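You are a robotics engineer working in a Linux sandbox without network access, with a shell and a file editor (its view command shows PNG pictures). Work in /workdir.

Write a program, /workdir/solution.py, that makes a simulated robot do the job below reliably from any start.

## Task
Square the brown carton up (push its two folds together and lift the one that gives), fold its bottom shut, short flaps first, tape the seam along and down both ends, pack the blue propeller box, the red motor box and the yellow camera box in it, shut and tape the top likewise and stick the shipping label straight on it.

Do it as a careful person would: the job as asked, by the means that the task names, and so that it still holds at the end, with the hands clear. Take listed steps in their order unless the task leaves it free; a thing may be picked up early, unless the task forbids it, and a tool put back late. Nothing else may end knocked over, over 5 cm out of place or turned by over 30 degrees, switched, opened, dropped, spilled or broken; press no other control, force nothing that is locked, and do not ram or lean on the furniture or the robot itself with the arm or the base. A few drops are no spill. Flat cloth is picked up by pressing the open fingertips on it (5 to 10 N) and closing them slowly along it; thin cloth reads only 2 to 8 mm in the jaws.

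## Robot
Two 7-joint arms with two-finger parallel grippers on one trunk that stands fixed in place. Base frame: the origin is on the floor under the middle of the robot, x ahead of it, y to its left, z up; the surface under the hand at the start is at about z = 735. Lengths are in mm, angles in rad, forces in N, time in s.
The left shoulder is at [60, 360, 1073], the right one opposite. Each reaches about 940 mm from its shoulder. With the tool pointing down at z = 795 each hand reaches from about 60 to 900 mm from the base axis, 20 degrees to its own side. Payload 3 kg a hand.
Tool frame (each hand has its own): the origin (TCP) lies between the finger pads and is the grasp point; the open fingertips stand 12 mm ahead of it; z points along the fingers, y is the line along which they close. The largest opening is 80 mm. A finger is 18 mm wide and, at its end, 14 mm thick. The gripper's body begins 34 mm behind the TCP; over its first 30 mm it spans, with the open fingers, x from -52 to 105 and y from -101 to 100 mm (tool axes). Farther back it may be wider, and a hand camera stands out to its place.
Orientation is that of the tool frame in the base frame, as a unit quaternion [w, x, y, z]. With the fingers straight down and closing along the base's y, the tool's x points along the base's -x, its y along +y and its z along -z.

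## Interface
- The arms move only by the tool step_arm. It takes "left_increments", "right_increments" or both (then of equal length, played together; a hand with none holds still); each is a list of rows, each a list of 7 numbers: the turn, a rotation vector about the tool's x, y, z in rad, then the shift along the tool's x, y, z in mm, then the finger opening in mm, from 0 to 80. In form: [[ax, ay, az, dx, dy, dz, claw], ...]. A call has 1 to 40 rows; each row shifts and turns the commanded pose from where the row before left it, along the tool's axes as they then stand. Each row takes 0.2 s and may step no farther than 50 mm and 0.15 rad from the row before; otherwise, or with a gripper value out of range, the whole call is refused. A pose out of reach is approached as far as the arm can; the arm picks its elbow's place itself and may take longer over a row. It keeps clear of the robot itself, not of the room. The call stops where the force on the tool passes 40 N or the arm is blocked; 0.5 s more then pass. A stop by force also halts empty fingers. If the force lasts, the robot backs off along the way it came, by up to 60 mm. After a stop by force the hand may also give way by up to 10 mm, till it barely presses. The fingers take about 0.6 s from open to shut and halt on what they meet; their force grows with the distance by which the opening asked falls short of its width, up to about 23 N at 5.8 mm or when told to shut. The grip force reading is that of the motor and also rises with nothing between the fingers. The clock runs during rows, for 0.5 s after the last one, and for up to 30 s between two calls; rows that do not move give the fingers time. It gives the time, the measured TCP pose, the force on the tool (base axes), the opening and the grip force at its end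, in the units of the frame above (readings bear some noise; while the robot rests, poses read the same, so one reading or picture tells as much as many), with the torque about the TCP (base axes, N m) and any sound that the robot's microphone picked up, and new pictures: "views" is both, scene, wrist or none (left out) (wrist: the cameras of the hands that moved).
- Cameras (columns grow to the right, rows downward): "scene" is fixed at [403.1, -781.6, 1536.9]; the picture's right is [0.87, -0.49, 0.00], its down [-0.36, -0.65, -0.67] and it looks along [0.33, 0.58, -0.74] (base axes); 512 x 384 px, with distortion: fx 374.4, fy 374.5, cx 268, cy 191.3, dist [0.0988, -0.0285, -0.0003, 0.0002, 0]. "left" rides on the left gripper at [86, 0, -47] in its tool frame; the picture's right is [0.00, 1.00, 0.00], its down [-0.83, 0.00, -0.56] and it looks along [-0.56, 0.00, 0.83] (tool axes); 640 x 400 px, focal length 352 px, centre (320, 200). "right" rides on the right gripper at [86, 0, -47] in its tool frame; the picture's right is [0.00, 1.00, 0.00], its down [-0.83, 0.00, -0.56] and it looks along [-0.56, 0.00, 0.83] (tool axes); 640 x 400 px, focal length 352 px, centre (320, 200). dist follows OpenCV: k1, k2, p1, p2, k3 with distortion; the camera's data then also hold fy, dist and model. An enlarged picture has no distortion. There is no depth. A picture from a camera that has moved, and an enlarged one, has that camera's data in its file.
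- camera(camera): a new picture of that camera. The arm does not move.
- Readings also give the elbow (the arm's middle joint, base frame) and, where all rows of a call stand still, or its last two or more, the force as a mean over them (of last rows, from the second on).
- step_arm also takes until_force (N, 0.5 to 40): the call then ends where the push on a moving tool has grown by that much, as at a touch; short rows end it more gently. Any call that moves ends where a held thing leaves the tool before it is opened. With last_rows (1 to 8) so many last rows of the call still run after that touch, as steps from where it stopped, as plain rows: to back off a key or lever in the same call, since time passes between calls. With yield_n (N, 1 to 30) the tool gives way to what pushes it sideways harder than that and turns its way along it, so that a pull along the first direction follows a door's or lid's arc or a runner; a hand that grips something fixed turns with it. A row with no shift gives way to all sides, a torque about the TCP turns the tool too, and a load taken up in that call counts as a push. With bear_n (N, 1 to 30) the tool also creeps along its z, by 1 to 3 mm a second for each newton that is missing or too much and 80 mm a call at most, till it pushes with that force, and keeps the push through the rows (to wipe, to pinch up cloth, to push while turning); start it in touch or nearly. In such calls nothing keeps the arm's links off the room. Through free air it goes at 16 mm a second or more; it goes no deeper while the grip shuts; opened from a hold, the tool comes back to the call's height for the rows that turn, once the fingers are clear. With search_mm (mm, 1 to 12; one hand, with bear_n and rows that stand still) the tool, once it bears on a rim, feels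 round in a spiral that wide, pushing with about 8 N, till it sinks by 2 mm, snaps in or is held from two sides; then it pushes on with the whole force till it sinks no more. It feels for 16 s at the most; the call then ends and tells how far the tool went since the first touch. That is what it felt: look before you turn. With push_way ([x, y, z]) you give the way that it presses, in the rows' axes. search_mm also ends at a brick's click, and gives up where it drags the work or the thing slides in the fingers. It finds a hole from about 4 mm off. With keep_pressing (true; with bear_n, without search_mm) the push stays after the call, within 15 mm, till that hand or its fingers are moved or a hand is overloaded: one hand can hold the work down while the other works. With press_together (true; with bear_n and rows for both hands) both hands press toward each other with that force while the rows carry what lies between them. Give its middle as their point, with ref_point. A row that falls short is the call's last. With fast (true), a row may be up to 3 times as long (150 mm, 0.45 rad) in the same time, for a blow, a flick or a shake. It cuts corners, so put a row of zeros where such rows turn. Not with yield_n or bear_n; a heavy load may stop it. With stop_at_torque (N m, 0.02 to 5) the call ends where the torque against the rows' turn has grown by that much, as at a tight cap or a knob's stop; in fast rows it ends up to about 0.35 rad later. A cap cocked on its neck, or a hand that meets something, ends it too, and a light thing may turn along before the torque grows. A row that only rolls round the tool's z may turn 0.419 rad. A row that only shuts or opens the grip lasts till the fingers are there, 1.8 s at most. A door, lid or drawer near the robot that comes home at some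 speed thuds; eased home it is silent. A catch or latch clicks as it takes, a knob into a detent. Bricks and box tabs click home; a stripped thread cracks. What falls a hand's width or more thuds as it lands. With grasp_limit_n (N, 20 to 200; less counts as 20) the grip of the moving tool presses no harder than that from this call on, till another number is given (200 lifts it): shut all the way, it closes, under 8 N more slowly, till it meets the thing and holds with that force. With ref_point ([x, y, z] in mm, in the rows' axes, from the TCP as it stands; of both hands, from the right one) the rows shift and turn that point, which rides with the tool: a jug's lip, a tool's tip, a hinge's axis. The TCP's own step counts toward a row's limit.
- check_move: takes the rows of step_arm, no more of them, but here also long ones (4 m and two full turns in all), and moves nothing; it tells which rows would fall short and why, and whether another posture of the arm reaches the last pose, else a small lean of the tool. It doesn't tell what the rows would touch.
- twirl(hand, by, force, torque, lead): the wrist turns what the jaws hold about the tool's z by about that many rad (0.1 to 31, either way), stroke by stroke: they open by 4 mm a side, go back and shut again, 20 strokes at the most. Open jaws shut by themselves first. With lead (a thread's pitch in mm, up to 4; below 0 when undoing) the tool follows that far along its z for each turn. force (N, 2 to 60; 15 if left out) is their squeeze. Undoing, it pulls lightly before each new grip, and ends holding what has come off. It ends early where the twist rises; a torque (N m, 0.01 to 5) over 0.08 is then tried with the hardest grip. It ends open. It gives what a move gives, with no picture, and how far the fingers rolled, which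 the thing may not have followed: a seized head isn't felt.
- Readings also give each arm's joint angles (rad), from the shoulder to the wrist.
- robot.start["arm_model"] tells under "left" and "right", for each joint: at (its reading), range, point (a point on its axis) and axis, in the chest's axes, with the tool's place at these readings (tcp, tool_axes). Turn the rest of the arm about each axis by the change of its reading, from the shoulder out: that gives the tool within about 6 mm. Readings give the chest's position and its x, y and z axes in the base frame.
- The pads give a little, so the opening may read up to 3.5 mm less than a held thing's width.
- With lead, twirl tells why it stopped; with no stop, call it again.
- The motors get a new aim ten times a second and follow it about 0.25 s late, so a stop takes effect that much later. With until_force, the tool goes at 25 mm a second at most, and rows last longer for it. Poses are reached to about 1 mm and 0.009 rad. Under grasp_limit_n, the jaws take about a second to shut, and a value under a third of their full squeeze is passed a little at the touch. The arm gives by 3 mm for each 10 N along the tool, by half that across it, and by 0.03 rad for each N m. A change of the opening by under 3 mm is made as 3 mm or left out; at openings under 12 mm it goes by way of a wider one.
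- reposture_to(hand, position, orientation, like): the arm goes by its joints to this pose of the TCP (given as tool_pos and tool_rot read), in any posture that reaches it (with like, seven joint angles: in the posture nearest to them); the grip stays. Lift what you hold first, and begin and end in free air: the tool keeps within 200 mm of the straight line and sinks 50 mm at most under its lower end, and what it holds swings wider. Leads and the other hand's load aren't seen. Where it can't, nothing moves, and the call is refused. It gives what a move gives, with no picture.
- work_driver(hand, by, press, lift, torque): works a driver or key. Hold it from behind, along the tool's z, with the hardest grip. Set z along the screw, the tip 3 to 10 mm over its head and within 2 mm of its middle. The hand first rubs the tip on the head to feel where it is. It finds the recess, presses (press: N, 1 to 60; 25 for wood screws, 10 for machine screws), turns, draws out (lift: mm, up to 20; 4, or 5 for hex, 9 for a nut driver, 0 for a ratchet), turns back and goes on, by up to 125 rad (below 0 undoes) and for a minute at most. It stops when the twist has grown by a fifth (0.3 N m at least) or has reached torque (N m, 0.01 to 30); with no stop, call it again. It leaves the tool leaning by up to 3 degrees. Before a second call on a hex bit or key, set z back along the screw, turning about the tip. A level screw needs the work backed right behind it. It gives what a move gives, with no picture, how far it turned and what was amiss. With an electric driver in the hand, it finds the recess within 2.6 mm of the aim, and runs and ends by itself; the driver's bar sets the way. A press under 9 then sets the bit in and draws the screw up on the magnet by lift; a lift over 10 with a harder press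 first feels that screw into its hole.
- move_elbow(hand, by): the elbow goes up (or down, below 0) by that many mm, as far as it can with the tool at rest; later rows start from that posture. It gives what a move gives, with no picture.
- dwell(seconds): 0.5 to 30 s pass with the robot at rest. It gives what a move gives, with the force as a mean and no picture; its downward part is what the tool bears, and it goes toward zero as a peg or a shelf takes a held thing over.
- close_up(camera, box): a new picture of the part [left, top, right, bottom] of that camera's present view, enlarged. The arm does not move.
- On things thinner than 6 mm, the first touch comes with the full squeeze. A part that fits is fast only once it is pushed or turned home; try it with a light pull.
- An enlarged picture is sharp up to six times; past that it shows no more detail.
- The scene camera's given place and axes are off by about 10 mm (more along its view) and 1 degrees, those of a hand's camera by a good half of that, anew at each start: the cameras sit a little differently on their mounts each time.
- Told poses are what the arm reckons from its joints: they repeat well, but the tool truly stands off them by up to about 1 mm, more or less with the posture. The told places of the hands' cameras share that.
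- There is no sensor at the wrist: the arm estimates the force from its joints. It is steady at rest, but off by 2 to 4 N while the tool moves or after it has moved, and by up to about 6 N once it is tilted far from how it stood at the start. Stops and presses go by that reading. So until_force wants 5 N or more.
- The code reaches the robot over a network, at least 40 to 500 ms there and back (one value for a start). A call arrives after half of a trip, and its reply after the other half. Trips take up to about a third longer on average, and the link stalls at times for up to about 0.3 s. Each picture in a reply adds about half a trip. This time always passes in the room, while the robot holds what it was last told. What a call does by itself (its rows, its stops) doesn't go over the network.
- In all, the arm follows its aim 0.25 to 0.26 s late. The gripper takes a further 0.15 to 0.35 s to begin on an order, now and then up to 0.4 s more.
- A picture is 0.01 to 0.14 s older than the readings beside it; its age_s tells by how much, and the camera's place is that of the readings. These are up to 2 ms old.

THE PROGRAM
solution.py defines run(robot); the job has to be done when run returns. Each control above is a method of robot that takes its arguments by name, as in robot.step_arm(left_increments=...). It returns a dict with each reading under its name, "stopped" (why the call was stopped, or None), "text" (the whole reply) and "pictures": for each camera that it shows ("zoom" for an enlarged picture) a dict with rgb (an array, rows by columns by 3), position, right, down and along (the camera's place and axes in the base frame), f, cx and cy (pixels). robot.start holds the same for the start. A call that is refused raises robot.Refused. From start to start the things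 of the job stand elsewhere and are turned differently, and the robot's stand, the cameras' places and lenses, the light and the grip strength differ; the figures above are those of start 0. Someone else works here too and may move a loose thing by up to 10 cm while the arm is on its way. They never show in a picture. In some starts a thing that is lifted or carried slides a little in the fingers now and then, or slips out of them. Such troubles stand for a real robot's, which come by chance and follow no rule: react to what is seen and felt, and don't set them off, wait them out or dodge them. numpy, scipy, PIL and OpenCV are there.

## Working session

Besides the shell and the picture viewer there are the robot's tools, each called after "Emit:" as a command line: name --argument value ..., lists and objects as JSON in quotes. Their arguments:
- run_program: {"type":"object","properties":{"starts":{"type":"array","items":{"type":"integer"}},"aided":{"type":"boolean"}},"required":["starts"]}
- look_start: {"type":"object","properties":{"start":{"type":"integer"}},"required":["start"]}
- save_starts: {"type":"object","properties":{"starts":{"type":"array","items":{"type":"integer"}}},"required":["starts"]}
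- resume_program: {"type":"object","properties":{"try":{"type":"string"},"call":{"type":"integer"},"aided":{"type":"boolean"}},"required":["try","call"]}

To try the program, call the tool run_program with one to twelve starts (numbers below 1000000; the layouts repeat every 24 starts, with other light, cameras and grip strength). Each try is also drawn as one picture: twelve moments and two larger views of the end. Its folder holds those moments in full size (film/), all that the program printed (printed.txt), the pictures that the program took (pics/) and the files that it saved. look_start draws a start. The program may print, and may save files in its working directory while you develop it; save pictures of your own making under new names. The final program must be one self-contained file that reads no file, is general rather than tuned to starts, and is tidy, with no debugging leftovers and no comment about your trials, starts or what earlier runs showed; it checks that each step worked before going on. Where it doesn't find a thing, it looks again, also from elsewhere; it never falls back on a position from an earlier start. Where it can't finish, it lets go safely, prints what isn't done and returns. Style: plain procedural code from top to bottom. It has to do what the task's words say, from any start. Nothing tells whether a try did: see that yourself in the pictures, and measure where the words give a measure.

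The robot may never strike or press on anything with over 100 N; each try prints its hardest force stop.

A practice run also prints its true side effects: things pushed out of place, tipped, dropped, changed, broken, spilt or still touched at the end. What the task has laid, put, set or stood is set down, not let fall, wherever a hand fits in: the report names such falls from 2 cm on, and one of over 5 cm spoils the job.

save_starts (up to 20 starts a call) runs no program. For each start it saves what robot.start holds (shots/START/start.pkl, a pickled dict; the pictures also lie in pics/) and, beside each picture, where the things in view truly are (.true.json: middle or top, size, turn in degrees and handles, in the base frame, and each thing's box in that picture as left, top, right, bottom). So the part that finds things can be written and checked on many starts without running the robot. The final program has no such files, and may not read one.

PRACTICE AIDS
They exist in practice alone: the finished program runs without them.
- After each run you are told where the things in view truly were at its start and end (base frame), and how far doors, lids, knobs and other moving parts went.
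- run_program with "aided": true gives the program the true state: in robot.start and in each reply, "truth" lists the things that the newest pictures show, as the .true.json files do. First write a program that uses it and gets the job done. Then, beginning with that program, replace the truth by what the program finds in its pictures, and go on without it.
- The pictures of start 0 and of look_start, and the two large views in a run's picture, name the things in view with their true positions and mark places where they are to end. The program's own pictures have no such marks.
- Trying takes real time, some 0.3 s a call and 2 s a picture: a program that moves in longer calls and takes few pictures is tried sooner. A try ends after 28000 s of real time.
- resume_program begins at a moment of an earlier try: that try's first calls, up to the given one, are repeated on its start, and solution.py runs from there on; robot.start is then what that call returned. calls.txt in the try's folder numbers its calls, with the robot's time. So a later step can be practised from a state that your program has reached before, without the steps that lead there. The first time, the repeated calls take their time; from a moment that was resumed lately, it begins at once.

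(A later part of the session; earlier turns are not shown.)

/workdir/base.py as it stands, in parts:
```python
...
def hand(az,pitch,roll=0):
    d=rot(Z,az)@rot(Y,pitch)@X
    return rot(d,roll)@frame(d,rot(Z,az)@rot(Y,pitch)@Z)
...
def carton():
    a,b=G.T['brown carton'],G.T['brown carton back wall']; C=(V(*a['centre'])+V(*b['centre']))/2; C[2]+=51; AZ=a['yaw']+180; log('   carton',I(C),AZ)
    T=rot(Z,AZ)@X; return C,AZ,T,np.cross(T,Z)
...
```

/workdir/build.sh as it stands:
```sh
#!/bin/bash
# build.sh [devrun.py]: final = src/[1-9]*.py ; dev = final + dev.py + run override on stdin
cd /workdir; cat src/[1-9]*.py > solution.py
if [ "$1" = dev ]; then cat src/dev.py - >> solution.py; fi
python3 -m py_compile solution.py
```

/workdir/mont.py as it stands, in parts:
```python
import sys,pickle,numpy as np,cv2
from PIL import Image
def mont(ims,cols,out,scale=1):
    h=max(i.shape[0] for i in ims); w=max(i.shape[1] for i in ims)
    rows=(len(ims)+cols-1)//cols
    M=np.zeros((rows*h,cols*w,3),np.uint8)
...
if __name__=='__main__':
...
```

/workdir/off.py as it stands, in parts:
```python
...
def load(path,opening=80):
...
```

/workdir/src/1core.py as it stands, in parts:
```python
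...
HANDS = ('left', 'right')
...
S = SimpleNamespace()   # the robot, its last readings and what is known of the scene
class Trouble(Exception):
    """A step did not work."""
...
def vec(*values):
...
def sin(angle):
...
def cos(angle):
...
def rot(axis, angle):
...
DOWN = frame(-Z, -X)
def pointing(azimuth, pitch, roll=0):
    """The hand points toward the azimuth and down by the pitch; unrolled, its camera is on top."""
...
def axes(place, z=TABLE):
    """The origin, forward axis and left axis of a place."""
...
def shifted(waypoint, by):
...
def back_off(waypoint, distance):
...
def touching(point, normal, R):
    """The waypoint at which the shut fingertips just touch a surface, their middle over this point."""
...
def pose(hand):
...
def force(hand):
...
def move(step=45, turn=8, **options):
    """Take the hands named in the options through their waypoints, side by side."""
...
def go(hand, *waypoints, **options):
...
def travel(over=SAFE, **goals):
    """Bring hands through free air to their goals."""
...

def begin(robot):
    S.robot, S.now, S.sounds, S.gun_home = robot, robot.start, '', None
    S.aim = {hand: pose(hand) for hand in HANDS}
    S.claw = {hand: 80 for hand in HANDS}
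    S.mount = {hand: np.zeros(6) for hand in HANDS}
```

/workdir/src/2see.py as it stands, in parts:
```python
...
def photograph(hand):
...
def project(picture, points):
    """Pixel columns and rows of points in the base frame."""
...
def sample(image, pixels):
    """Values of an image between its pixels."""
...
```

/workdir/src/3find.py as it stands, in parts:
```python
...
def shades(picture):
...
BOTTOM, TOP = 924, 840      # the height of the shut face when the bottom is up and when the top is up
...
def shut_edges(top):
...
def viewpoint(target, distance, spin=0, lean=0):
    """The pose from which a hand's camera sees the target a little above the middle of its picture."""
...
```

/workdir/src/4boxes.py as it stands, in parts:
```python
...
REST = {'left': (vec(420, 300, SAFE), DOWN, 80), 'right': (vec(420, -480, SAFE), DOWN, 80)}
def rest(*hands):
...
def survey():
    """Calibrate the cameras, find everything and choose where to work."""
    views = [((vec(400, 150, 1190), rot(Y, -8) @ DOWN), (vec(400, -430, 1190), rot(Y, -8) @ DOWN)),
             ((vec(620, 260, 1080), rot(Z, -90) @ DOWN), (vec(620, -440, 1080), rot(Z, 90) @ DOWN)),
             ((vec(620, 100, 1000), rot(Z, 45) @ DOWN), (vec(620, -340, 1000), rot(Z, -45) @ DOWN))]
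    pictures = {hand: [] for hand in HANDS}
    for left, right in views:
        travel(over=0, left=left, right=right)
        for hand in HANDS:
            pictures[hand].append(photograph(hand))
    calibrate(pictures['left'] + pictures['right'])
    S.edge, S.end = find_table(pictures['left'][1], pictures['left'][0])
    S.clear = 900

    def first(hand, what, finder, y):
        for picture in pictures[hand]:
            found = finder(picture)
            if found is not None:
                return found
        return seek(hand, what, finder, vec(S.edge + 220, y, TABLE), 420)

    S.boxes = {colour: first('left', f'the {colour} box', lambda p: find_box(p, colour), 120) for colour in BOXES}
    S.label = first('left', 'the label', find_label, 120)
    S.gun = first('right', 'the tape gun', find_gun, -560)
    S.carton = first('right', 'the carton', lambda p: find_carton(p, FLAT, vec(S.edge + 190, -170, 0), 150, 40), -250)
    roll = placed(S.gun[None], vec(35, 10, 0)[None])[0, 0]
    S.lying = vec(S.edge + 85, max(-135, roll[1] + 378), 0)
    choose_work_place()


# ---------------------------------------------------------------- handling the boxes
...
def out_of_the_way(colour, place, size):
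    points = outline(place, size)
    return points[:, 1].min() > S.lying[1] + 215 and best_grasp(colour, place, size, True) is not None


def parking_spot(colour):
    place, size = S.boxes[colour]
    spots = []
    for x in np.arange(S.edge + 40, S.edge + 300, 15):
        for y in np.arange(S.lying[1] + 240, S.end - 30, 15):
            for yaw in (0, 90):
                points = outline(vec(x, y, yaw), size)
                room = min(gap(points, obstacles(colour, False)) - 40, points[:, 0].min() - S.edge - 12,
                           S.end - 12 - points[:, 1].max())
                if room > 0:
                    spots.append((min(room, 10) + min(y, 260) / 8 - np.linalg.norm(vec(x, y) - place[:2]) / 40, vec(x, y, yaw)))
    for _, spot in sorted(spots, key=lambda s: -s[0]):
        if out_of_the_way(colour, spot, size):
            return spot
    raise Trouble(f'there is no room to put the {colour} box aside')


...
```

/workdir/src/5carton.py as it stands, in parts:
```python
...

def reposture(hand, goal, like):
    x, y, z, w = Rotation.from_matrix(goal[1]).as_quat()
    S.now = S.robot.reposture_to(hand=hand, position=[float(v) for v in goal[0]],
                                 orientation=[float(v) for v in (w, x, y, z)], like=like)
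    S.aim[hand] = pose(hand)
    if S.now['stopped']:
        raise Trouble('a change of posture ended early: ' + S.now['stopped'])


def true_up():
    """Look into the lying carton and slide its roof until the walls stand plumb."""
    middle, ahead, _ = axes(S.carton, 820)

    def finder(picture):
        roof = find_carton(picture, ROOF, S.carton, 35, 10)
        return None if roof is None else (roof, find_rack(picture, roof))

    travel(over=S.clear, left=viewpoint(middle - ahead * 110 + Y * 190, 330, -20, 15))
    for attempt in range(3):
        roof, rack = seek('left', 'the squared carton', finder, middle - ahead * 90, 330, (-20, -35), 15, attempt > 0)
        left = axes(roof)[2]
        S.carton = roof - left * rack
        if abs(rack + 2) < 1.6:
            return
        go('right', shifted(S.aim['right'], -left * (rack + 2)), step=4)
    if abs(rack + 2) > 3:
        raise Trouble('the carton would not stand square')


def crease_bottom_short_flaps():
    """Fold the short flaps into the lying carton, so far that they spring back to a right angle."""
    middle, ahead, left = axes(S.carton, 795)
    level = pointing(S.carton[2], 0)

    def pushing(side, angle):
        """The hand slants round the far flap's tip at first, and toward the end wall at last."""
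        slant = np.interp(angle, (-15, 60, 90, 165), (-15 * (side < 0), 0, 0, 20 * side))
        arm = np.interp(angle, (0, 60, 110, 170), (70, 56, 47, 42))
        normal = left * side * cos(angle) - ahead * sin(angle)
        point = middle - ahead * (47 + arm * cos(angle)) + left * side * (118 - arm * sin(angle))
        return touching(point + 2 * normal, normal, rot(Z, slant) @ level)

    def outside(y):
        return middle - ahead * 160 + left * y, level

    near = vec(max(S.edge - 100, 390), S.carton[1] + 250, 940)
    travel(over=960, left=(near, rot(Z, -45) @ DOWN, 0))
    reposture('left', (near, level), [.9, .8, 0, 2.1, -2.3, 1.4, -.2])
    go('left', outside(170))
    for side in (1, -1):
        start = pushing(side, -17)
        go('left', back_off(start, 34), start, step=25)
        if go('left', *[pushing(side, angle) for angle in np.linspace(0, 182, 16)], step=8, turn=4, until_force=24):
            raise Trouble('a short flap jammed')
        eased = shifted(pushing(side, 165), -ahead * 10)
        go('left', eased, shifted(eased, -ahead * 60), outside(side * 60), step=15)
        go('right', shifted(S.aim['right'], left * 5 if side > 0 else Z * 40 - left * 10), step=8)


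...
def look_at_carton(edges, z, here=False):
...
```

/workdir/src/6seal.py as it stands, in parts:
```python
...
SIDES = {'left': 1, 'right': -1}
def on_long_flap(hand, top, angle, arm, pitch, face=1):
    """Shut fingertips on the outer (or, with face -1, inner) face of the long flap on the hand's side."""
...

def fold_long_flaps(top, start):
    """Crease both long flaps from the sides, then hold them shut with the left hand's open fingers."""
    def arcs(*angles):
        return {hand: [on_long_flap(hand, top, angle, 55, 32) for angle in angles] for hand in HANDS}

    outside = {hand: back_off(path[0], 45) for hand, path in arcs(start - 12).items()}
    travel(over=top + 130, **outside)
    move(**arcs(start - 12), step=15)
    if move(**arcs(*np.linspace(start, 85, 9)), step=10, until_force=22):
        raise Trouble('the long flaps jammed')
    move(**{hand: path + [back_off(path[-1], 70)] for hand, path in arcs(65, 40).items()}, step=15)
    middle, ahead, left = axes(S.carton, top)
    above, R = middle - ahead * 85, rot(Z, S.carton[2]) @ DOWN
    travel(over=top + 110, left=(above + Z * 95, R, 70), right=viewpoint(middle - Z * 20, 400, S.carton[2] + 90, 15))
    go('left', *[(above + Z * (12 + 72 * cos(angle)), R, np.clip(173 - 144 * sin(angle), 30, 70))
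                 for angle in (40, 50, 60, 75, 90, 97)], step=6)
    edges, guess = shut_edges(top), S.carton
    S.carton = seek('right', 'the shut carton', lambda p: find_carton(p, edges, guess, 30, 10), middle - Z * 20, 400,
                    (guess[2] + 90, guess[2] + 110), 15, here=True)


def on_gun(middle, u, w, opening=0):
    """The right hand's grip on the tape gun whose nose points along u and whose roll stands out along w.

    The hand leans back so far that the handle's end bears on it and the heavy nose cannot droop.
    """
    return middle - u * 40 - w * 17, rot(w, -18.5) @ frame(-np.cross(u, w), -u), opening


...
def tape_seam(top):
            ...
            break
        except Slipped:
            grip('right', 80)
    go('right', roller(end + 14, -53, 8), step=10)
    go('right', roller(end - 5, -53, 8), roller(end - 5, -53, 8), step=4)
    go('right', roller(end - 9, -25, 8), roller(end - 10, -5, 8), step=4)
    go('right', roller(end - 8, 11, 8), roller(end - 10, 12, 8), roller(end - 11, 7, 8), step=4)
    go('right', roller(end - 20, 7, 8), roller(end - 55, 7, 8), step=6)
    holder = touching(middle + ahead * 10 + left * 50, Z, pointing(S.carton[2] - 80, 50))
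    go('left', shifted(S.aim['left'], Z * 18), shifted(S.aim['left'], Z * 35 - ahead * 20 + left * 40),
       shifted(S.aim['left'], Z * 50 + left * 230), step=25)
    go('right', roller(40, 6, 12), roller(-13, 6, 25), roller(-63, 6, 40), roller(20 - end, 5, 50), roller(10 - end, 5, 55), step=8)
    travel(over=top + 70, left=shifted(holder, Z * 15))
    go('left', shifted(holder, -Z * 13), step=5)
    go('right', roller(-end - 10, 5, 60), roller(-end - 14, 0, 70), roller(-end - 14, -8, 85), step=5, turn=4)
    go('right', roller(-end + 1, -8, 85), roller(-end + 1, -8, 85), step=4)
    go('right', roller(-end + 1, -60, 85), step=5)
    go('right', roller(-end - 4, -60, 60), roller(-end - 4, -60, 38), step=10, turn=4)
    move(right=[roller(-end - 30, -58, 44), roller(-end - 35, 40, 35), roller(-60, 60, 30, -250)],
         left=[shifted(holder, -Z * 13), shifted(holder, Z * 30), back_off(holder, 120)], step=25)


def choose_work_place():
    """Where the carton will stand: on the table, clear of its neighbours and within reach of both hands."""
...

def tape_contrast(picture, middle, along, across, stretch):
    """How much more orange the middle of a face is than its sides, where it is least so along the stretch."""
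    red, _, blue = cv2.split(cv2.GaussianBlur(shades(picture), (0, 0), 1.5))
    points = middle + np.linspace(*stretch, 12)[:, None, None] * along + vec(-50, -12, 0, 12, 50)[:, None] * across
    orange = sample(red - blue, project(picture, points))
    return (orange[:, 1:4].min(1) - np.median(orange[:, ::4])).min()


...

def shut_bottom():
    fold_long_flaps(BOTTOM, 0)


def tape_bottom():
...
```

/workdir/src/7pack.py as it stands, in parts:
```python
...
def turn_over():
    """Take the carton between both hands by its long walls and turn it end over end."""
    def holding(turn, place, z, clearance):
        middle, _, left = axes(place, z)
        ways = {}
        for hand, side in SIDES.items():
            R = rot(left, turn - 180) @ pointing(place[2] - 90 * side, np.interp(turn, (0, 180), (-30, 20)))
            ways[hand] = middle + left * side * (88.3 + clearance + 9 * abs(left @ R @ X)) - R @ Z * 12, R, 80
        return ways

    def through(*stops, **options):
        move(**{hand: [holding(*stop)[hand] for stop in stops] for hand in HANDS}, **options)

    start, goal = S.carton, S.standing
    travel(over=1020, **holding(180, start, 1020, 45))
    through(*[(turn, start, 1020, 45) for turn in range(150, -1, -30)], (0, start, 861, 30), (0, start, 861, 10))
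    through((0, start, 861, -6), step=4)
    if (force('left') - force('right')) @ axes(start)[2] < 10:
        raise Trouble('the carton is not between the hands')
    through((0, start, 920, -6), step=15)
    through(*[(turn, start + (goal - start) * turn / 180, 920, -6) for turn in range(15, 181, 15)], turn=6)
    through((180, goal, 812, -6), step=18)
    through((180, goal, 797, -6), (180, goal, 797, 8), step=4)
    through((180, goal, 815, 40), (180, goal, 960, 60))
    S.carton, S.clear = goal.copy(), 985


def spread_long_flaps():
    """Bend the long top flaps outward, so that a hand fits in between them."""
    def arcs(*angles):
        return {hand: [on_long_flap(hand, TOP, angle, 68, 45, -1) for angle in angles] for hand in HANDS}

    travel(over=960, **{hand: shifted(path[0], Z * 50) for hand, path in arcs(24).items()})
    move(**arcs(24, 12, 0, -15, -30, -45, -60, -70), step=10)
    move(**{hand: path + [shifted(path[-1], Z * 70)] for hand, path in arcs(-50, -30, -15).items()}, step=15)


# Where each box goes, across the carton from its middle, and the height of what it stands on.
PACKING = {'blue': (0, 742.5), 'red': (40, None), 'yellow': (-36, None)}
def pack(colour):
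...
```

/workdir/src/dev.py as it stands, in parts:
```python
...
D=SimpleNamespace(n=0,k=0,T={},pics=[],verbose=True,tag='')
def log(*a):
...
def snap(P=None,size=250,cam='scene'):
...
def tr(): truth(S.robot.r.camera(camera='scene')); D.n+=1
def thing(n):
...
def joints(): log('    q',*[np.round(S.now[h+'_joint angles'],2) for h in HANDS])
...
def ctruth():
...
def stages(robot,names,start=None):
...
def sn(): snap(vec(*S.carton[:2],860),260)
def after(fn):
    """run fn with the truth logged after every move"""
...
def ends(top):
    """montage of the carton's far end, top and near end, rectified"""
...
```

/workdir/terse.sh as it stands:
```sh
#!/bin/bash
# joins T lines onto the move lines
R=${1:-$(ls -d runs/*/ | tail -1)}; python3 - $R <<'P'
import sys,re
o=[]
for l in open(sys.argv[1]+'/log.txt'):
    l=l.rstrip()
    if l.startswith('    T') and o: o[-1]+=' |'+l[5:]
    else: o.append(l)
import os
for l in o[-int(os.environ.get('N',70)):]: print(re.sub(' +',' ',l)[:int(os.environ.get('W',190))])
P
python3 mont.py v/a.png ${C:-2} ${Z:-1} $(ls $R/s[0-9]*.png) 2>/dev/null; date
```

View /workdir/v/a.png

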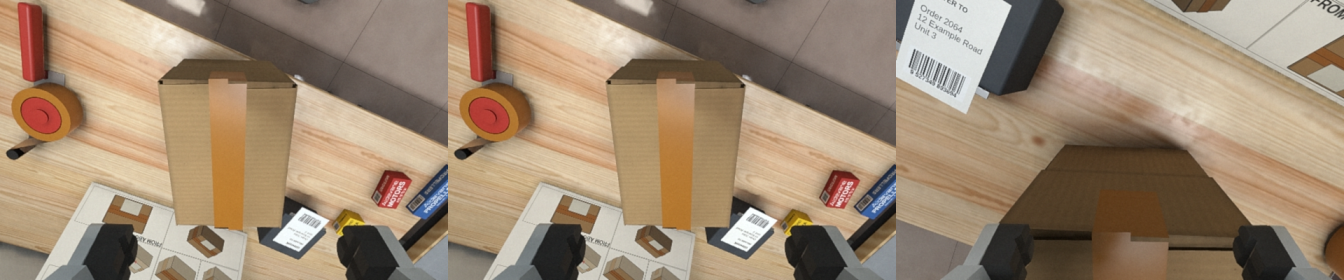

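```bash
cd /workdir && cat > t.py <<'E'
exec(open('off.py').read()); import kin
def near(h,goal,like):
    q,e=kin.ik(h,goal[0],goal[1],np.array(like,float),it=60,ref=np.array(like,float)); return np.round(q,2) if e<5e-3 else 'FAIL'
for h in HANDS: print(h,near(h,REST[h],[0,-.5,0,2.5,0,1,0]))
for place in (vec(592,-133,24),vec(670,-160,8),vec(628,-210,12)):
    S.carton=place; print(place)
    for like in ([.3,.6,.2,2,2,.6,.3],[.9,.6,-.3,2,2.6,.6,-.3],[0,1,.9,2,.6,.3,1.5]):
      print(' ',*[near('left',on_long_flap('left',top,a,55,p,f),like) for top,a,p,f in((BOTTOM,-12,32,1),(BOTTOM,85,32,1),(TOP,24,45,-1))])
    m,a,l=axes(place,BOTTOM)
    print('  holder',near('left',touching(m+a*30+l*50,Z,rot(Z,place[2])@rot(X,-12)@DOWN),[0,.5,0,2,0,1,0]))
P,T,st=load('runs/064_start19'); P=[p for p in P if p['hand']!='scene']; S.mount=st['mount']
m,a,l=axes(vec(592.3,-133,23.5),BOTTOM)
for p,o,al,rg in((P[1],m,a,(-108,108)),(P[2],m+a*123,-Z,(10,70)),(P[1],m+l*45,a,(-108,108))):
    im=cv2.GaussianBlur(shades(p),(0,0),1.5); w=1 if o is not None and abs((o-m)@l)<1 else .5
    pts=o+np.linspace(*rg,12)[:,None,None]*al+vec(-40,-12,12,40)[:,None]*l*w*(1 if w==1 else .7)
    c=sample(im,project(p,pts)); print(np.linalg.norm(c[:,1:3].mean(1)-c[:,::3].mean(1),axis=1))
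E
python3 t.py
```

```text
left [ 0.06 -0.59  0.09  2.59  0.06  1.14  0.12]
right [-0.12 -0.55 -0.18  2.55 -0.1   1.13 -0.23]
[ 592. -133.   24.]
  [0.35 0.21 0.31 2.19 2.   0.41 0.78] [0.41 0.46 0.35 1.93 2.06 0.31 0.69] [0.49 0.5  0.28 1.97 1.72 0.19 1.03]
  [ 0.88  0.2  -0.24  2.21  2.01  0.5   0.84] [ 0.85  0.43 -0.15  1.96  2.08  0.46  0.83] [ 0.97  0.49 -0.25  1.99  1.81  0.38  1.11]
  [-0.63  0.92  1.43  2.36  0.59 -0.36  1.61] [-0.34  1.01  1.24  2.12  0.55 -0.37  1.62] [-0.14  0.76  0.98  2.11  0.77 -0.2   1.64]
  holder [0.57 0.49 0.1  1.79 0.08 0.68 1.02]
[ 670. -160.    8.]
  [0.41 0.48 0.1  1.82 1.43 0.73 1.09] [0.52 0.67 0.09 1.61 1.47 0.65 1.12] [ 0.65  0.7  -0.08  1.63  1.28  0.62  1.29]
  [ 0.9   0.53 -0.49  1.81  1.64  0.94  1.08] [ 0.93  0.71 -0.45  1.61  1.72  0.88  1.12] [ 1.04  0.79 -0.59  1.62  1.58  0.86  1.26]
  [-0.39  0.81  1.08  1.89  0.67  0.3   1.43] [-0.15  0.94  0.96  1.7   0.61  0.24  1.48] [0.02 0.83 0.7  1.71 0.52 0.31 1.66]
  holder [0.52 0.82 0.12 1.21 0.08 0.97 0.7 ]
[ 628. -210.   12.]
  [0.45 0.43 0.21 1.89 1.59 0.53 1.04] [0.58 0.65 0.18 1.65 1.59 0.46 1.08] [ 0.74  0.67 -0.01  1.68  1.35  0.45  1.34]
  [ 0.96  0.45 -0.37  1.89  1.73  0.72  1.06] [ 0.99  0.67 -0.35  1.65  1.8   0.68  1.11] [ 1.13  0.74 -0.51  1.68  1.62  0.68  1.31]
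  [-0.34  0.84  1.18  1.99  0.69  0.05  1.48] [-0.06  0.96  1.01  1.75  0.65  0.03  1.52] [0.14 0.8  0.69 1.77 0.59 0.14 1.73]
  holder [0.62 0.79 0.11 1.29 0.07 0.91 0.86]
[0.27 0.19 0.17 0.31 0.41 0.48 0.55 0.59 0.59 0.6  0.62 0.63]
[0.23 0.22 0.23 0.23 0.22 0.23 0.23 0.27 0.24 0.15 0.02 0.01]
[0.01 0.01 0.02 0.01 0.01 0.   0.02 0.01 0.01 0.01 0.01 0.  ]
```

```bash
cd /workdir && python3 - <<'E'
import re
s=open('src/5carton.py').read()
a=s.index('def reposture('); b=s.index('def true_up')
s=s[:a]+s[b:]
s=s.replace("reposture('left', (near, level), [.9, .8, 0, 2.1, -2.3, 1.4, -.2])","reposture((near, level), 'level')")
open('src/5carton.py','w').write(s)

s=open('src/1core.py').read()
s=s.replace('''def begin(robot):''','''# Joint angles near which the left arm has room for each way of holding the hand.
POSTURES = {'down': [.4, .4, 0, 1.9, 0, 1, .6], 'level': [.9, .8, 0, 2.1, -2.3, 1.4, -.2],
            'edgewise': [.6, .5, 0, 2, -1.5, 2.4, .5], 'across': [.9, .5, -.3, 1.9, 1.9, .7, 1],
            'across, rolled': [.9, .5, -.3, 1.9, 1.9, .7, -2.1]}


def reposture(goal, posture):
    """Rise to the goal's height and take the left arm there by its joints."""
    p, R = S.aim['left']
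    go('left', (vec(*p[:2], max(p[2], goal[0][2])), R, *goal[2:]))
    x, y, z, w = Rotation.from_matrix(goal[1]).as_quat()
    S.now = S.robot.reposture_to(hand='left', position=[float(v) for v in goal[0]],
                                 orientation=[float(v) for v in (w, x, y, z)], like=POSTURES[posture])
    S.aim['left'] = pose('left')
    if S.now['stopped']:
        raise Trouble('a change of posture ended early: ' + S.now['stopped'])


def begin(robot):''')
open('src/1core.py','w').write(s)

s=open('src/6seal.py').read()
a=s.index('def fold_long_flaps'); b=s.index('def on_gun')
s=s[:a]+'''def reach_across(goals, height, posture='across'):
    """Bring both hands from their own sides to their goals, with the left arm in a posture that suits."""
    reposture((vec(*(goals['left'][0] + axes(S.carton)[2] * 110)[:2], height), *goals['left'][1:]), posture)
    travel(over=height - 60, **goals)


def fold_long_flaps(top, start):
    """Crease both long flaps from the sides."""
    def arcs(*angles):
        return {hand: [on_long_flap(hand, top, angle, 55, 32) for angle in angles] for hand in HANDS}

    reach_across({hand: back_off(path[0], 45) for hand, path in arcs(start - 12).items()}, top + 190)
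    move(**arcs(start - 12), step=15)
    if move(**arcs(*np.linspace(start, 85, 9)), step=10, until_force=22):
        raise Trouble('the long flaps jammed')
    move(**{hand: path + [back_off(path[-1], 70)] for hand, path in arcs(65, 40).items()}, step=15)


def hold_shut(top):
    """Press both long flaps shut near one end with the left hand's open fingers, and see where the seam lies."""
    middle, ahead, left = axes(S.carton, top)
    above, R = middle - ahead * 85, rot(Z, S.carton[2]) @ DOWN
    travel(over=top + 110, right=viewpoint(middle - Z * 20, 400, S.carton[2] + 90, 15))
    reposture((above + left * 120 + Z * 150, R, 70), 'down')
    go('left', (above + Z * 130, R), (above + Z * 95, R))
    go('left', *[(above + Z * (12 + 72 * cos(angle)), R, np.clip(173 - 144 * sin(angle), 30, 70))
                 for angle in (40, 50, 60, 75, 90, 97)], step=6)
    look_at_carton(shut_edges(top), top - 20, here=True)


'''+s[b:]
s=s.replace("holder = touching(middle + ahead * 10 + left * 50, Z, pointing(S.carton[2] - 80, 50))",
            "holder = touching(middle + ahead * 25 + left * 50, Z, rot(Z, S.carton[2]) @ rot(X, -12) @ DOWN)")
s=s.replace("go('left', shifted(holder, -Z * 13), step=5)","go('left', shifted(holder, -Z * 10), step=5)").replace("left=[shifted(holder, -Z * 13), shifted(holder, Z * 30), back_off(holder, 120)]","left=[shifted(holder, -Z * 10), shifted(holder, Z * 30 + left * 60), shifted(holder, Z * 90 + left * 200)]")
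a=s.index('def tape_contrast'); b=s.index('def shut_bottom')
s=s[:a]+'''def shows_tape(picture, origin, along, across, stretch):
    """Whether the middle of a face differs in colour from its sides all along a stretch."""
    points = origin + np.linspace(*stretch, 10)[:, None, None] * along + vec(-44, -11, 11, 44)[:, None] * across
    colours = sample(cv2.GaussianBlur(shades(picture), (0, 0), 1.5), project(picture, points))
    contrast = np.linalg.norm(colours[:, 1:3].mean(1) - colours[:, ::3].mean(1), axis=1)
    S.qq.append(np.sort(contrast)[:2].round(2))
    return np.sum(contrast < .06) < 2


def is_taped(top):
    """Look at the seam and at both ends."""
    S.qq = []
    travel(over=top + 130, left=REST['left'], right=viewpoint(vec(*S.carton[:2], top - 20), 400, S.carton[2] + 90, 15))
    look_at_carton(shut_edges(top), top - 20, here=True)
    middle, ahead, left = axes(S.carton, top)
    taped = shows_tape(photograph('right'), middle, ahead, left, (-110, 110))
    for end, spin, lean in ((1, 180, 18), (-1, 0, 0)):
        R = rot(Z, S.carton[2] + spin) @ rot(Y, lean) @ DOWN
        travel(over=top + 110, right=(middle + ahead * end * 225 + Z * 130 - R @ vec(86, 0, -47), R, 80))
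        taped &= shows_tape(photograph('right'), middle + ahead * end * 123, -Z, left, (12, 48))
    return taped


'''+s[b:]
s=s.replace("    fold_long_flaps(BOTTOM, 0)\n","    fold_long_flaps(BOTTOM, 0)\n    hold_shut(BOTTOM)\n")
open('src/6seal.py','w').write(s)

s=open('src/7pack.py').read()
s=s.replace("""    travel(over=1020, **holding(180, start, 1020, 45))
    through(*[(turn, start, 1020, 45) for turn in range(150, -1, -30)], (0, start, 861, 30), (0, start, 861, 10))
""","""    travel(over=1040, right=holding(180, start, 1040, 60)['right'])
    go('right', *[holding(turn, start, 1040, 60)['right'] for turn in range(150, -1, -30)])
    reach_across(holding(0, start, 1020, 45), 1080, 'across, rolled')
    through((0, start, 861, 30), (0, start, 861, 10))
""")
s=s.replace("""for angle in angles] for hand in HANDS}

    travel(over=960, **{hand: shifted(path[0], Z * 50) for hand, path in arcs(24).items()})""","""for angle in angles] for hand in HANDS}

    move(**{hand: [shifted(path[0], Z * 60)] for hand, path in arcs(24).items()})""")
s=s.replace("""for hand, path in arcs(-50, -30, -15).items()}, step=15)
""","""for hand, path in arcs(-50, -30, -15).items()}, step=15)
    rest('right')
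    reposture((vec(*(axes(S.carton)[0] + axes(S.carton)[2] * 220)[:2], 1040), DOWN, 80), 'down')
""")
open('src/7pack.py','w').write(s)
E
./build.sh dev <<'E'
def see(): log(is_taped(BOTTOM),S.qq); ctruth()
def flip(): after(turn_over); sn()
def look():
    v=D.verbose; D.verbose=False
    for s in (90,30): travel(over=S.clear,right=viewpoint(vec(*S.carton[:2],840),400,S.carton[2]+s,15)); photograph('right')
    rest('right'); D.verbose=v
def spread(): after(spread_long_flaps); sn()
def packs():
    for c in ('blue','red','yellow'):
        n=[k for k in D.T if k.startswith(c) and 'box' in k][0]
        pack(c); tr(); travel(left=REST['left']); look(); thing(n)
def tops(): after(crease_top_short_flaps); sn()
def run(robot): stages(robot,[see,'flip','spread',look,'packs','tops',look],'/workdir/runs/063_start19/mark_put_gun_back.pkl')
E
```

```text
(no output)
```

Emit:
resume_program --try "063_start19" --call 165 --aided true

```text
start 19: the program ran to its end; ended at 473 s after 29 calls; force stops 1, the hardest at 40 N; side effects: order carton is still touched; order carton back is still touched; picture: runs/065_start19/film.png
truly, at the start (base frame, mm): brown carton middle [684.0, -137.0, 737.0], turned -121.0 degrees; blue propeller box middle [490.0, 69.0, 750.0], turned 89.0 degrees; brown carton inside top [646.0, -114.0, 823.0], turned -121.0 degrees; red motor box middle [598.0, 295.0, 752.0], turned -165.0 degrees; yellow camera box middle [572.0, 103.0, 752.0], turned -160.0 degrees; shipping label middle [752.0, 120.0, 810.0], turned -97.0 degrees; brown carton back bottom flap middle [515.0, -233.0, 747.0], turned to 0.0 degrees (shut 90.0, open 0.0); brown carton right bottom flap middle [500.0, -265.0, 740.0], turned to -0.0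 degrees (shut 90.0, open 0.0); brown carton back wall middle [596.0, -282.0, 747.0], turned to 178.0 degrees (shut 90.0, open 0.0); label feeder middle [778.0, 117.0, 772.0], turned -97.0 degrees; brown carton right wall middle [577.0, -312.0, 740.0], turned to 2.0 degrees (shut 90.0, open 0.0); brown carton front bottom flap middle [604.0, -88.0, 737.0], turned to 0.0 degrees (shut 90.0, open 0.0); brown carton left bottom flap middle [625.0, -60.0, 744.0], turned to 0.0 degrees (shut 90.0, open 0.0); brown carton left wall middle [702.0, -107.0, 744.0], turned to 2.0 degrees (shut 90.0, open 0.0); brown carton back top flap middle [676.0, -331.0, 747.0], turned to 0.0 degrees (shut 90.0, open 0.0); brown carton right top flap middle [654.0, -359.0, 740.0], turned to -0.0 degrees (shut 90.0, open 0.0)
truly, at the end (base frame, mm): brown carton middle [625.0, -213.0, 871.0], turned 23.0 degrees; blue propeller box middle [564.0, 403.0, 750.0], turned 180.0 degrees; brown carton inside top [591.0, -134.0, 916.0], turned 23.0 degrees; red motor box middle [598.0, 295.0, 752.0], turned -165.0 degrees; yellow camera box middle [729.0, 266.0, 752.0], turned -180.0 degrees; shipping label middle [752.0, 120.0, 810.0], turned -97.0 degrees; brown carton back wall middle [562.0, -52.0, 871.0], turned to 92.3 degrees (shut 90.0, open 0.0); brown carton back bottom flap middle [579.0, -91.0, 922.0], turned to 90.2 degrees (shut 90.0, open 0.0); brown carton front bottom flap middle [608.0, -174.0, 922.0], turned to 90.1 degrees (shut 90.0, open 0.0); brown carton right bottom flap middle [665.0, -100.0, 918.0], turned to 90.0 degrees (shut 90.0, open 0.0); brown carton left bottom flap middle [522.0, -165.0, 918.0], turned to 90.1 degrees (shut 90.0, open 0.0); brown carton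 back top flap middle [562.0, -52.0, 778.0], turned to 0.6 degrees (shut 90.0, open 0.0); brown carton front top flap middle [625.0, -213.0, 778.0], turned to -0.1 degrees (shut 90.0, open 0.0); brown carton left wall middle [482.0, -181.0, 871.0], turned to 87.7 degrees (shut 90.0, open 0.0); brown carton right wall middle [705.0, -84.0, 871.0], turned to 87.7 degrees (shut 90.0, open 0.0); brown carton left top flap middle [482.0, -181.0, 782.0], turned to 0.0 degrees (shut 90.0, open 0.0)
truly, parts that move: brown carton back bottom flap turns from 90 (shut) to 0 (open) degrees: 0 at the start, 0 to 90.3 on the way, 90.2 at the end; brown carton right bottom flap turns from 90 (shut) to 0 (open) degrees: -0 at the start, -0 to 90 on the way, 90 at the end; brown carton back wall turns from 90 (shut) to 0 (open) degrees: 178 at the start, 92.3 to 178 on the way, 92.3 at the end; brown carton right wall turns from 90 (shut) to 0 (open) degrees: 2 at the start, 2 to 87.7 on the way, 87.7 at the end; brown carton front bottom flap turns from 90 (shut) to 0 (open) degrees: 0 at the start, 0 to 90.2 on the way, 90.1 at the end; brown carton left bottom flap turns from 90 (shut) to 0 (open) degrees: 0 at the start, 0 to 90.1 on the way, 90.1 at the end; brown carton left wall turns from 90 (shut) to 0 (open) degrees: 2 at the start, 2 to 87.7 on the way, 87.7 at the end; brown carton back top flap turns from 90 (shut) to 0 (open) degrees: 0 at the start, 0 to 0.8 on the way, 0.6 at the end
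```

```bash
cd /workdir && N=110 C=3 Z=.8 ./terse.sh
```

```text
#166 l(431,269,1086) e(11,-31,-4) F(1,0,0) g80 r(660,-306,1167) e(1,-1,1) F(1,-1,1) g80
#167 l(419,300,1090) e(-1,0,0) F(1,1,0) g80 r(660,-305,1167) e(0,-1,1) F(1,-1,2) g80
#168 r(660,-304,1166) e(0,0,0) F(1,-1,1) g80
#171 r(736,-72,982) e(1,-1,-1) F(0,-1,2) g80
#172 r(735,-71,983) e(0,-1,0) F(0,0,0) g80
#174 r(462,-189,1007) e(-1,-1,0) F(2,0,3) g80
True [array([0.42, 0.43], dtype=float32), array([0.22, 0.22], dtype=float32), array([0.22, 0.23], dtype=float32)]
 carton est [ 590.2 -133. 23.3] q0.67 true front ([624.0, -213.0, 871.0], 24.0) back [560.0, -51.0, 871.0]
#176 r(655,-283,1044) e(0,-1,-1) F(-1,0,0) g80 | (624,-213,871,24,90) bbF=90 fbF=90 lbF=90 lW=88 rbF=90
#178 r(654,-284,1044) e(-1,-1,-2) F(0,-1,0) g80 |
#180 l(420,300,1090) e(0,0,0) F(1,1,1) g80 |
#182 l(488,104,1080) e(68,-196,-10) F(0,0,2) g80
#183 l(531,3,1025) e(0,0,-1) F(0,0,0) g80 r(649,-270,1025) e(0,-1,-1) F(-1,-2,0) g80 |
#185 r(648,-268,1026) e(-1,1,0) F(-1,-2,0) g80 |
#187 l(544,-30,867) e(-1,-1,0) F(0,1,1) g80 r(634,-237,868) e(-1,0,1) F(0,-1,0) g80 |
#189 l(550,-38,866) e(-2,5,-1) F(-5,12,1) g80 r(631,-229,868) e(2,-7,2) F(5,-13,-1) g80 | (623,-214,872,23,90)
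#191 l(551,-42,927) e(0,2,1) F(-3,6,2) g80 r(630,-224,928) e(1,-2,2) F(4,-7,1) g80 | (624,-214,871,23,90)
#193 l(554,-38,921) e(-5,3,-3) F(2,2,0) g80 r(636,-225,932) e(-1,-7,8) F(0,0,0) g80 stopped in row 7 (right hand): the force on the tool passed its limit at 40 N (the reading
FAIL Trouble('a move ended early: stopped in row 7 (right hand): the force on the tool passed its limit at 40 N (the readings are from after the stop); the commanded pose is now the measured
 q [ 0.44 0.38 0.12 2.16 2.06 0.77 -2.14] [ 0.3 0.78 -0.48 1.53 1.12 1.92 -2.13]
 snap s01 | (625,-213,871,23,90)
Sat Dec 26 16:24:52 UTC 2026
```

```bash
cd /workdir && ./build.sh dev <<'E'
def exp():
    S.carton=vec(591,-133,23.5)
    def holding(pitch, z, clearance):
        middle, _, left = axes(S.carton, z); ways = {}
        for hand, side in SIDES.items():
            R = rot(left,-180) @ pointing(S.carton[2] - 90 * side, -pitch)
            ways[hand] = middle + left * side * (88.3 + clearance + 9 * abs(left @ R @ X)) - R @ Z * 12, R, 80
        return ways
    def through(*stops, **options):
        move(**{hand: [holding(*stop)[hand] for stop in stops] for hand in HANDS}, **options); tr()
    S.aim={h:pose(h) for h in HANDS}
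    through((30,861,30),(30,861,10)); through((30,861,-6),step=4); snap(vec(591,-133,860),170)
    for z in (864,870,880): through((30,z,-6),step=3)
    through((30,880,-12),step=3); through((30,890,-12),step=3);  through((30,880,-12),(30,880,10),step=3)
    through((10,880,10)); through((10,880,-6),step=3); through((10,895,-6),step=3); snap(vec(591,-133,860),170)
def run(robot): stages(robot,[exp],'/workdir/runs/063_start19/mark_put_gun_back.pkl')
E
```

```text
(no output)
```

Emit:
resume_program --try "065_start19" --call 187 --aided true

```text
start 19: the program ran to its end; ended at 493 s after 25 calls; force stops 0; side effects: order carton is still touched; order carton back is still touched; picture: runs/066_start19/film.png
truly, at the start (base frame, mm): brown carton middle [684.0, -137.0, 737.0], turned -121.0 degrees; blue propeller box middle [490.0, 69.0, 750.0], turned 89.0 degrees; brown carton inside top [646.0, -114.0, 823.0], turned -121.0 degrees; red motor box middle [598.0, 295.0, 752.0], turned -165.0 degrees; yellow camera box middle [572.0, 103.0, 752.0], turned -160.0 degrees; shipping label middle [752.0, 120.0, 810.0], turned -97.0 degrees; brown carton back bottom flap middle [515.0, -233.0, 747.0], turned to 0.0 degrees (shut 90.0, open 0.0); brown carton right bottom flap middle [500.0, -265.0, 740.0], turned to -0.0 degrees (shut 90.0, open 0.0); brown carton back wall middle [596.0, -282.0, 747.0], turned to 178.0 degrees (shut 90.0, open 0.0); label feeder middle [778.0, 117.0, 772.0], turned -97.0 degrees; brown carton right wall middle [577.0, -312.0, 740.0], turned to 2.0 degrees (shut 90.0, open 0.0); brown carton front bottom flap middle [604.0, -88.0, 737.0], turned to 0.0 degrees (shut 90.0, open 0.0); brown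 carton left bottom flap middle [625.0, -60.0, 744.0], turned to 0.0 degrees (shut 90.0, open 0.0); brown carton left wall middle [702.0, -107.0, 744.0], turned to 2.0 degrees (shut 90.0, open 0.0); brown carton back top flap middle [676.0, -331.0, 747.0], turned to 0.0 degrees (shut 90.0, open 0.0); brown carton right top flap middle [654.0, -359.0, 740.0], turned to -0.0 degrees (shut 90.0, open 0.0)
truly, at the end (base frame, mm): brown carton middle [624.0, -214.0, 888.0], turned 23.0 degrees; brown carton inside top [589.0, -133.0, 931.0], turned 23.0 degrees; yellow camera box middle [729.0, 266.0, 752.0], turned -180.0 degrees; shipping label middle [752.0, 120.0, 810.0], turned -97.0 degrees; brown carton back wall middle [561.0, -52.0, 884.0], turned to 92.3 degrees (shut 90.0, open 0.0); brown carton front bottom flap middle [606.0, -173.0, 937.0], turned to 90.1 degrees (shut 90.0, open 0.0); brown carton back bottom flap middle [578.0, -91.0, 936.0], turned to 90.2 degrees (shut 90.0, open 0.0); brown carton front top flap middle [624.0, -215.0, 794.0], turned to 0.3 degrees (shut 90.0, open 0.0); brown carton back top flap middle [561.0, -53.0, 790.0], turned to -0.4 degrees (shut 90.0, open 0.0); brown carton left bottom flap middle [520.0, -165.0, 933.0], turned to 90.1 degrees (shut 90.0, open 0.0); brown carton right bottom flap middle [664.0, -99.0, 933.0], turned to 89.9 degrees (shut 90.0, open 0.0); brown carton left wall middle [480.0, -181.0, 886.0], turned to 87.7 degrees (shut 90.0, open 0.0); brown carton right wall middle [704.0, -85.0, 886.0], turned to 87.7 degrees (shut 90.0, open 0.0); brown carton left top flap middle [481.0, -183.0, 796.0], turned to 0.0 degrees (shut 90.0, open 0.0); red tape gun middle [671.0, -485.0, 764.0], turned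 7.0 degrees; label feeder middle [778.0, 117.0, 772.0], turned -97.0 degrees
truly, parts that move: brown carton back bottom flap turns from 90 (shut) to 0 (open) degrees: 0 at the start, 0 to 90.3 on the way, 90.2 at the end; brown carton right bottom flap turns from 90 (shut) to 0 (open) degrees: -0 at the start, -0 to 90 on the way, 89.9 at the end; brown carton back wall turns from 90 (shut) to 0 (open) degrees: 178 at the start, 92.3 to 178 on the way, 92.3 at the end; brown carton right wall turns from 90 (shut) to 0 (open) degrees: 2 at the start, 2 to 87.7 on the way, 87.7 at the end; brown carton front bottom flap turns from 90 (shut) to 0 (open) degrees: 0 at the start, 0 to 90.2 on the way, 90.1 at the end; brown carton left bottom flap turns from 90 (shut) to 0 (open) degrees: 0 at the start, 0 to 90.1 on the way, 90.1 at the end; brown carton left wall turns from 90 (shut) to 0 (open) degrees: 2 at the start, 2 to 87.7 on the way, 87.7 at the end; brown carton back top flap turns from 90 (shut) to 0 (open) degrees: 0 at the start, -0.4 to 0.8 on the way, -0.4 at the end
```

```bash
cd /workdir && N=110 C=2 Z=1 ./terse.sh
```

```text
#166 l(546,-29,867) e(0,0,0) F(0,0,0) g80 r(637,-236,867) e(1,1,0) F(2,-1,0) g80 | (624,-213,871,24,90) bbF=90 fbF=90 lbF=90 lW=88 rbF=90
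#168 l(552,-38,866) e(0,6,-1) F(-4,12,0) g80 r(633,-229,868) e(3,-6,0) F(5,-13,0) g80 | (624,-214,871,24,90)
 snap s01 |
#172 l(552,-38,869) e(-1,6,-1) F(-4,12,0) g80 r(632,-229,870) e(2,-6,0) F(5,-12,-1) g80 |
#174 l(552,-38,875) e(0,6,-1) F(-4,12,0) g80 r(633,-228,877) e(3,-6,1) F(4,-11,-1) g80 |
#176 l(553,-38,885) e(0,6,-1) F(-4,13,0) g80 r(632,-229,886) e(2,-7,0) F(5,-13,0) g80 |
#178 l(553,-39,884) e(-1,11,-2) F(-9,23,1) g80 r(632,-229,888) e(5,-13,2) F(8,-22,0) g80 | (624,-215,871,23,90)
#180 l(554,-38,894) e(0,11,-2) F(-8,24,0) g80 r(632,-230,897) e(5,-13,1) F(8,-23,-1) g80 |
#182 l(546,-29,886) e(0,0,0) F(1,1,0) g80 r(637,-237,886) e(1,0,0) F(-1,0,-1) g80 | (623,-213,871,24,90)
#184 l(547,-30,882) e(1,0,0) F(1,1,1) g80 r(636,-235,882) e(0,0,0) F(0,-2,-1) g80 |
#186 l(552,-40,882) e(-1,5,0) F(-6,12,3) g80 r(633,-228,882) e(3,-7,0) F(5,-13,-1) g80 | (624,-214,872,24,90)
#188 l(552,-39,895) e(-1,6,-2) F(-5,11,0) g80 r(632,-227,898) e(3,-6,1) F(5,-10,-2) g80 | (624,-214,888,23,91)
 snap s02 |
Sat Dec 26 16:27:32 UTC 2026
```

View /workdir/v/a.png

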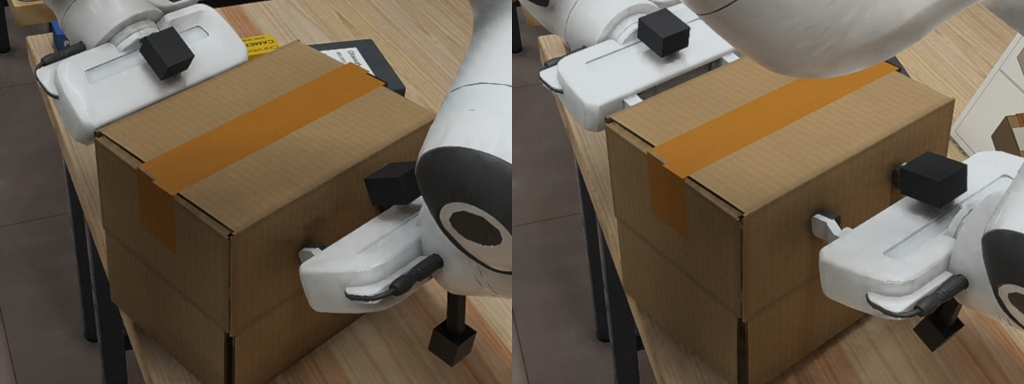

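```bash
cd /workdir; ./build.sh dev <<'E'
def exp():
    S.carton=vec(591,-133,23.5)
    def holding(pitch, z, clearance):
        middle, _, left = axes(S.carton, z); ways = {}
        for hand, side in SIDES.items():
            R = rot(left,-180) @ pointing(S.carton[2] - 90 * side, -pitch)
            ways[hand] = middle + left * side * (88.3 + clearance + 9 * abs(left @ R @ X)) - R @ Z * 12, R, 80
        return ways
    def through(*stops, **options):
        move(**{hand: [holding(*stop)[hand] for stop in stops] for hand in HANDS}, **options)
    S.aim={h:pose(h) for h in HANDS}; D.verbose=False
    for p in (14,17,20,23,26,-15,-20,-25):
        z=880 if p>0 else 905
        if p<0: z=915
        if p<0: continue
        through((p,z,8),step=10); through((p,z,-6),(p,z+12,-6),step=4); tr(); log(p,D.T['brown carton']['centre'],force('left'))
        through((p,z,-6),(p,z,8),step=4)
def run(robot): stages(robot,[exp],'/workdir/runs/063_start19/mark_put_gun_back.pkl')
E
```

```text
(no output)
```

Emit:
resume_program --try "065_start19" --call 187 --aided true

```text
start 19: the program ran to its end; ended at 497 s after 20 calls; force stops 0; side effects: none; picture: runs/067_start19/film.png
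truly, at the start (base frame, mm): brown carton middle [684.0, -137.0, 737.0], turned -121.0 degrees; blue propeller box middle [490.0, 69.0, 750.0], turned 89.0 degrees; brown carton inside top [646.0, -114.0, 823.0], turned -121.0 degrees; red motor box middle [598.0, 295.0, 752.0], turned -165.0 degrees; yellow camera box middle [572.0, 103.0, 752.0], turned -160.0 degrees; shipping label middle [752.0, 120.0, 810.0], turned -97.0 degrees; brown carton back bottom flap middle [515.0, -233.0, 747.0], turned to 0.0 degrees (shut 90.0, open 0.0); brown carton right bottom flap middle [500.0, -265.0, 740.0], turned to -0.0 degrees (shut 90.0, open 0.0); brown carton back wall middle [596.0, -282.0, 747.0], turned to 178.0 degrees (shut 90.0, open 0.0); label feeder middle [778.0, 117.0, 772.0], turned -97.0 degrees; brown carton right wall middle [577.0, -312.0, 740.0], turned to 2.0 degrees (shut 90.0, open 0.0); brown carton front bottom flap middle [604.0, -88.0, 737.0], turned to 0.0 degrees (shut 90.0, open 0.0); brown carton left bottom flap middle [625.0, -60.0, 744.0], turned to 0.0 degrees (shut 90.0, open 0.0); brown carton left wall middle [702.0, -107.0, 744.0], turned to 2.0 degrees (shut 90.0, open 0.0); brown carton back top flap middle [676.0, -331.0, 747.0], turned to 0.0 degrees (shut 90.0, open 0.0); brown carton right top flap middle [654.0, -359.0, 740.0], turned to -0.0 degrees (shut 90.0, open 0.0)
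truly, at the end (base frame, mm): brown carton middle [624.0, -212.0, 871.0], turned 24.0 degrees; brown carton inside top [589.0, -133.0, 916.0], turned 24.0 degrees; yellow camera box middle [729.0, 266.0, 752.0], turned -180.0 degrees; shipping label middle [752.0, 120.0, 810.0], turned -97.0 degrees; brown carton back wall middle [561.0, -51.0, 871.0], turned to 92.3 degrees (shut 90.0, open 0.0); brown carton front bottom flap middle [607.0, -173.0, 922.0], turned to 90.1 degrees (shut 90.0, open 0.0); brown carton back bottom flap middle [578.0, -90.0, 922.0], turned to 90.2 degrees (shut 90.0, open 0.0); brown carton front top flap middle [624.0, -212.0, 778.0], turned to 0.5 degrees (shut 90.0, open 0.0); brown carton left bottom flap middle [521.0, -165.0, 918.0], turned to 90.1 degrees (shut 90.0, open 0.0); brown carton left wall middle [481.0, -180.0, 871.0], turned to 87.7 degrees (shut 90.0, open 0.0); brown carton right wall middle [704.0, -83.0, 871.0], turned to 87.7 degrees (shut 90.0, open 0.0); brown carton left top flap middle [481.0, -180.0, 782.0], turned to 0.0 degrees (shut 90.0, open 0.0); red tape gun middle [671.0, -485.0, 764.0], turned 7.0 degrees; label feeder middle [778.0, 117.0, 772.0], turned -97.0 degrees; leaflet middle [967.0, -162.0, 868.0], turned -91.0 degrees
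truly, parts that move: brown carton back bottom flap turns from 90 (shut) to 0 (open) degrees: 0 at the start, 0 to 90.3 on the way, 90.2 at the end; brown carton right bottom flap turns from 90 (shut) to 0 (open) degrees: -0 at the start, -0 to -0 on the way, -0 at the end; brown carton back wall turns from 90 (shut) to 0 (open) degrees: 178 at the start, 92.3 to 178 on the way, 92.3 at the end; brown carton right wall turns from 90 (shut) to 0 (open) degrees: 2 at the start, 2 to 87.7 on the way, 87.7 at the end; brown carton front bottom flap turns from 90 (shut) to 0 (open) degrees: 0 at the start, 0 to 90.2 on the way, 90.1 at the end; brown carton left bottom flap turns from 90 (shut) to 0 (open) degrees: 0 at the start, 0 to 90.1 on the way, 90.1 at the end; brown carton left wall turns from 90 (shut) to 0 (open) degrees: 2 at the start, 2 to 87.7 on the way, 87.7 at the end; brown carton back top flap turns from 90 (shut) to 0 (open) degrees: 0 at the start, 0 to 0 on the way, 0 at the end
```

```bash
cd /workdir && N=110 C=2 Z=1 ./terse.sh
```

```text
 T (624,-213,884,24,91) bbF=90 fbF=90 lbF=90 lW=88
14 [624.0, -213.0, 884.0] [-4.2 11.2 -0.4] | (624,-213,883,24,91)
17 [624.0, -213.0, 883.0] [-3.8 10.8 -1.2] | (624,-214,871,24,90)
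20 [624.0, -214.0, 871.0] [-4.4 12.8 -0.1] | (625,-214,871,24,90)
23 [625.0, -214.0, 871.0] [-4. 12.3 0.8] | (624,-213,871,24,90)
26 [624.0, -213.0, 871.0] [-3.9 11.8 0.3]
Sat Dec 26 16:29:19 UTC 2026ls: cannot access 'runs/067_start19//s[0-9]*.png': No such file or directory
```

```bash
cd /workdir; python3 - <<'E'
s=open('src/7pack.py').read()
s=s.replace("np.interp(turn, (0, 180), (-30, 20))","-14 * cos(turn)")
s=s.replace("861","851").replace("920, -6","915, -6").replace("812, -6","822, -6").replace("797, -6","807, -6").replace("797, 8","807, 8").replace("815, 40","830, 40")
open('src/7pack.py','w').write(s)
s=open('src/4boxes.py').read()
s=s.replace("points[:, 1].min() > S.lying[1] + 215","points[:, 1].min() > S.parking").replace("np.arange(S.lying[1] + 240, S.end - 30, 15)","np.arange(S.parking + 25, S.end - 30, 15)")
s=s.replace("    choose_work_place()\n","    choose_work_place()\n    S.parking = max(S.lying[1] + 215, S.standing[1] + 225)\n")
open('src/4boxes.py','w').write(s)
E
./build.sh dev <<'E'
def flip(): S.carton=vec(590.2,-133,23.3); after(turn_over); sn()
def look():
    v=D.verbose; D.verbose=False
    for s in (90,30): travel(over=S.clear,right=viewpoint(vec(*S.carton[:2],840),400,S.carton[2]+s,15)); photograph('right')
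    rest('right'); D.verbose=v
def spread(): after(spread_long_flaps); sn()
def packs():
    for c in ('blue','red','yellow'):
        n=[k for k in D.T if k.startswith(c) and 'box' in k][0]
        pack(c); tr(); travel(left=REST['left']); look(); thing(n)
def tops(): after(crease_top_short_flaps); sn()
def run(robot): stages(robot,['flip','spread',look,'packs','tops',look],'/workdir/runs/063_start19/mark_put_gun_back.pkl')
E
```

```text
(no output)
```

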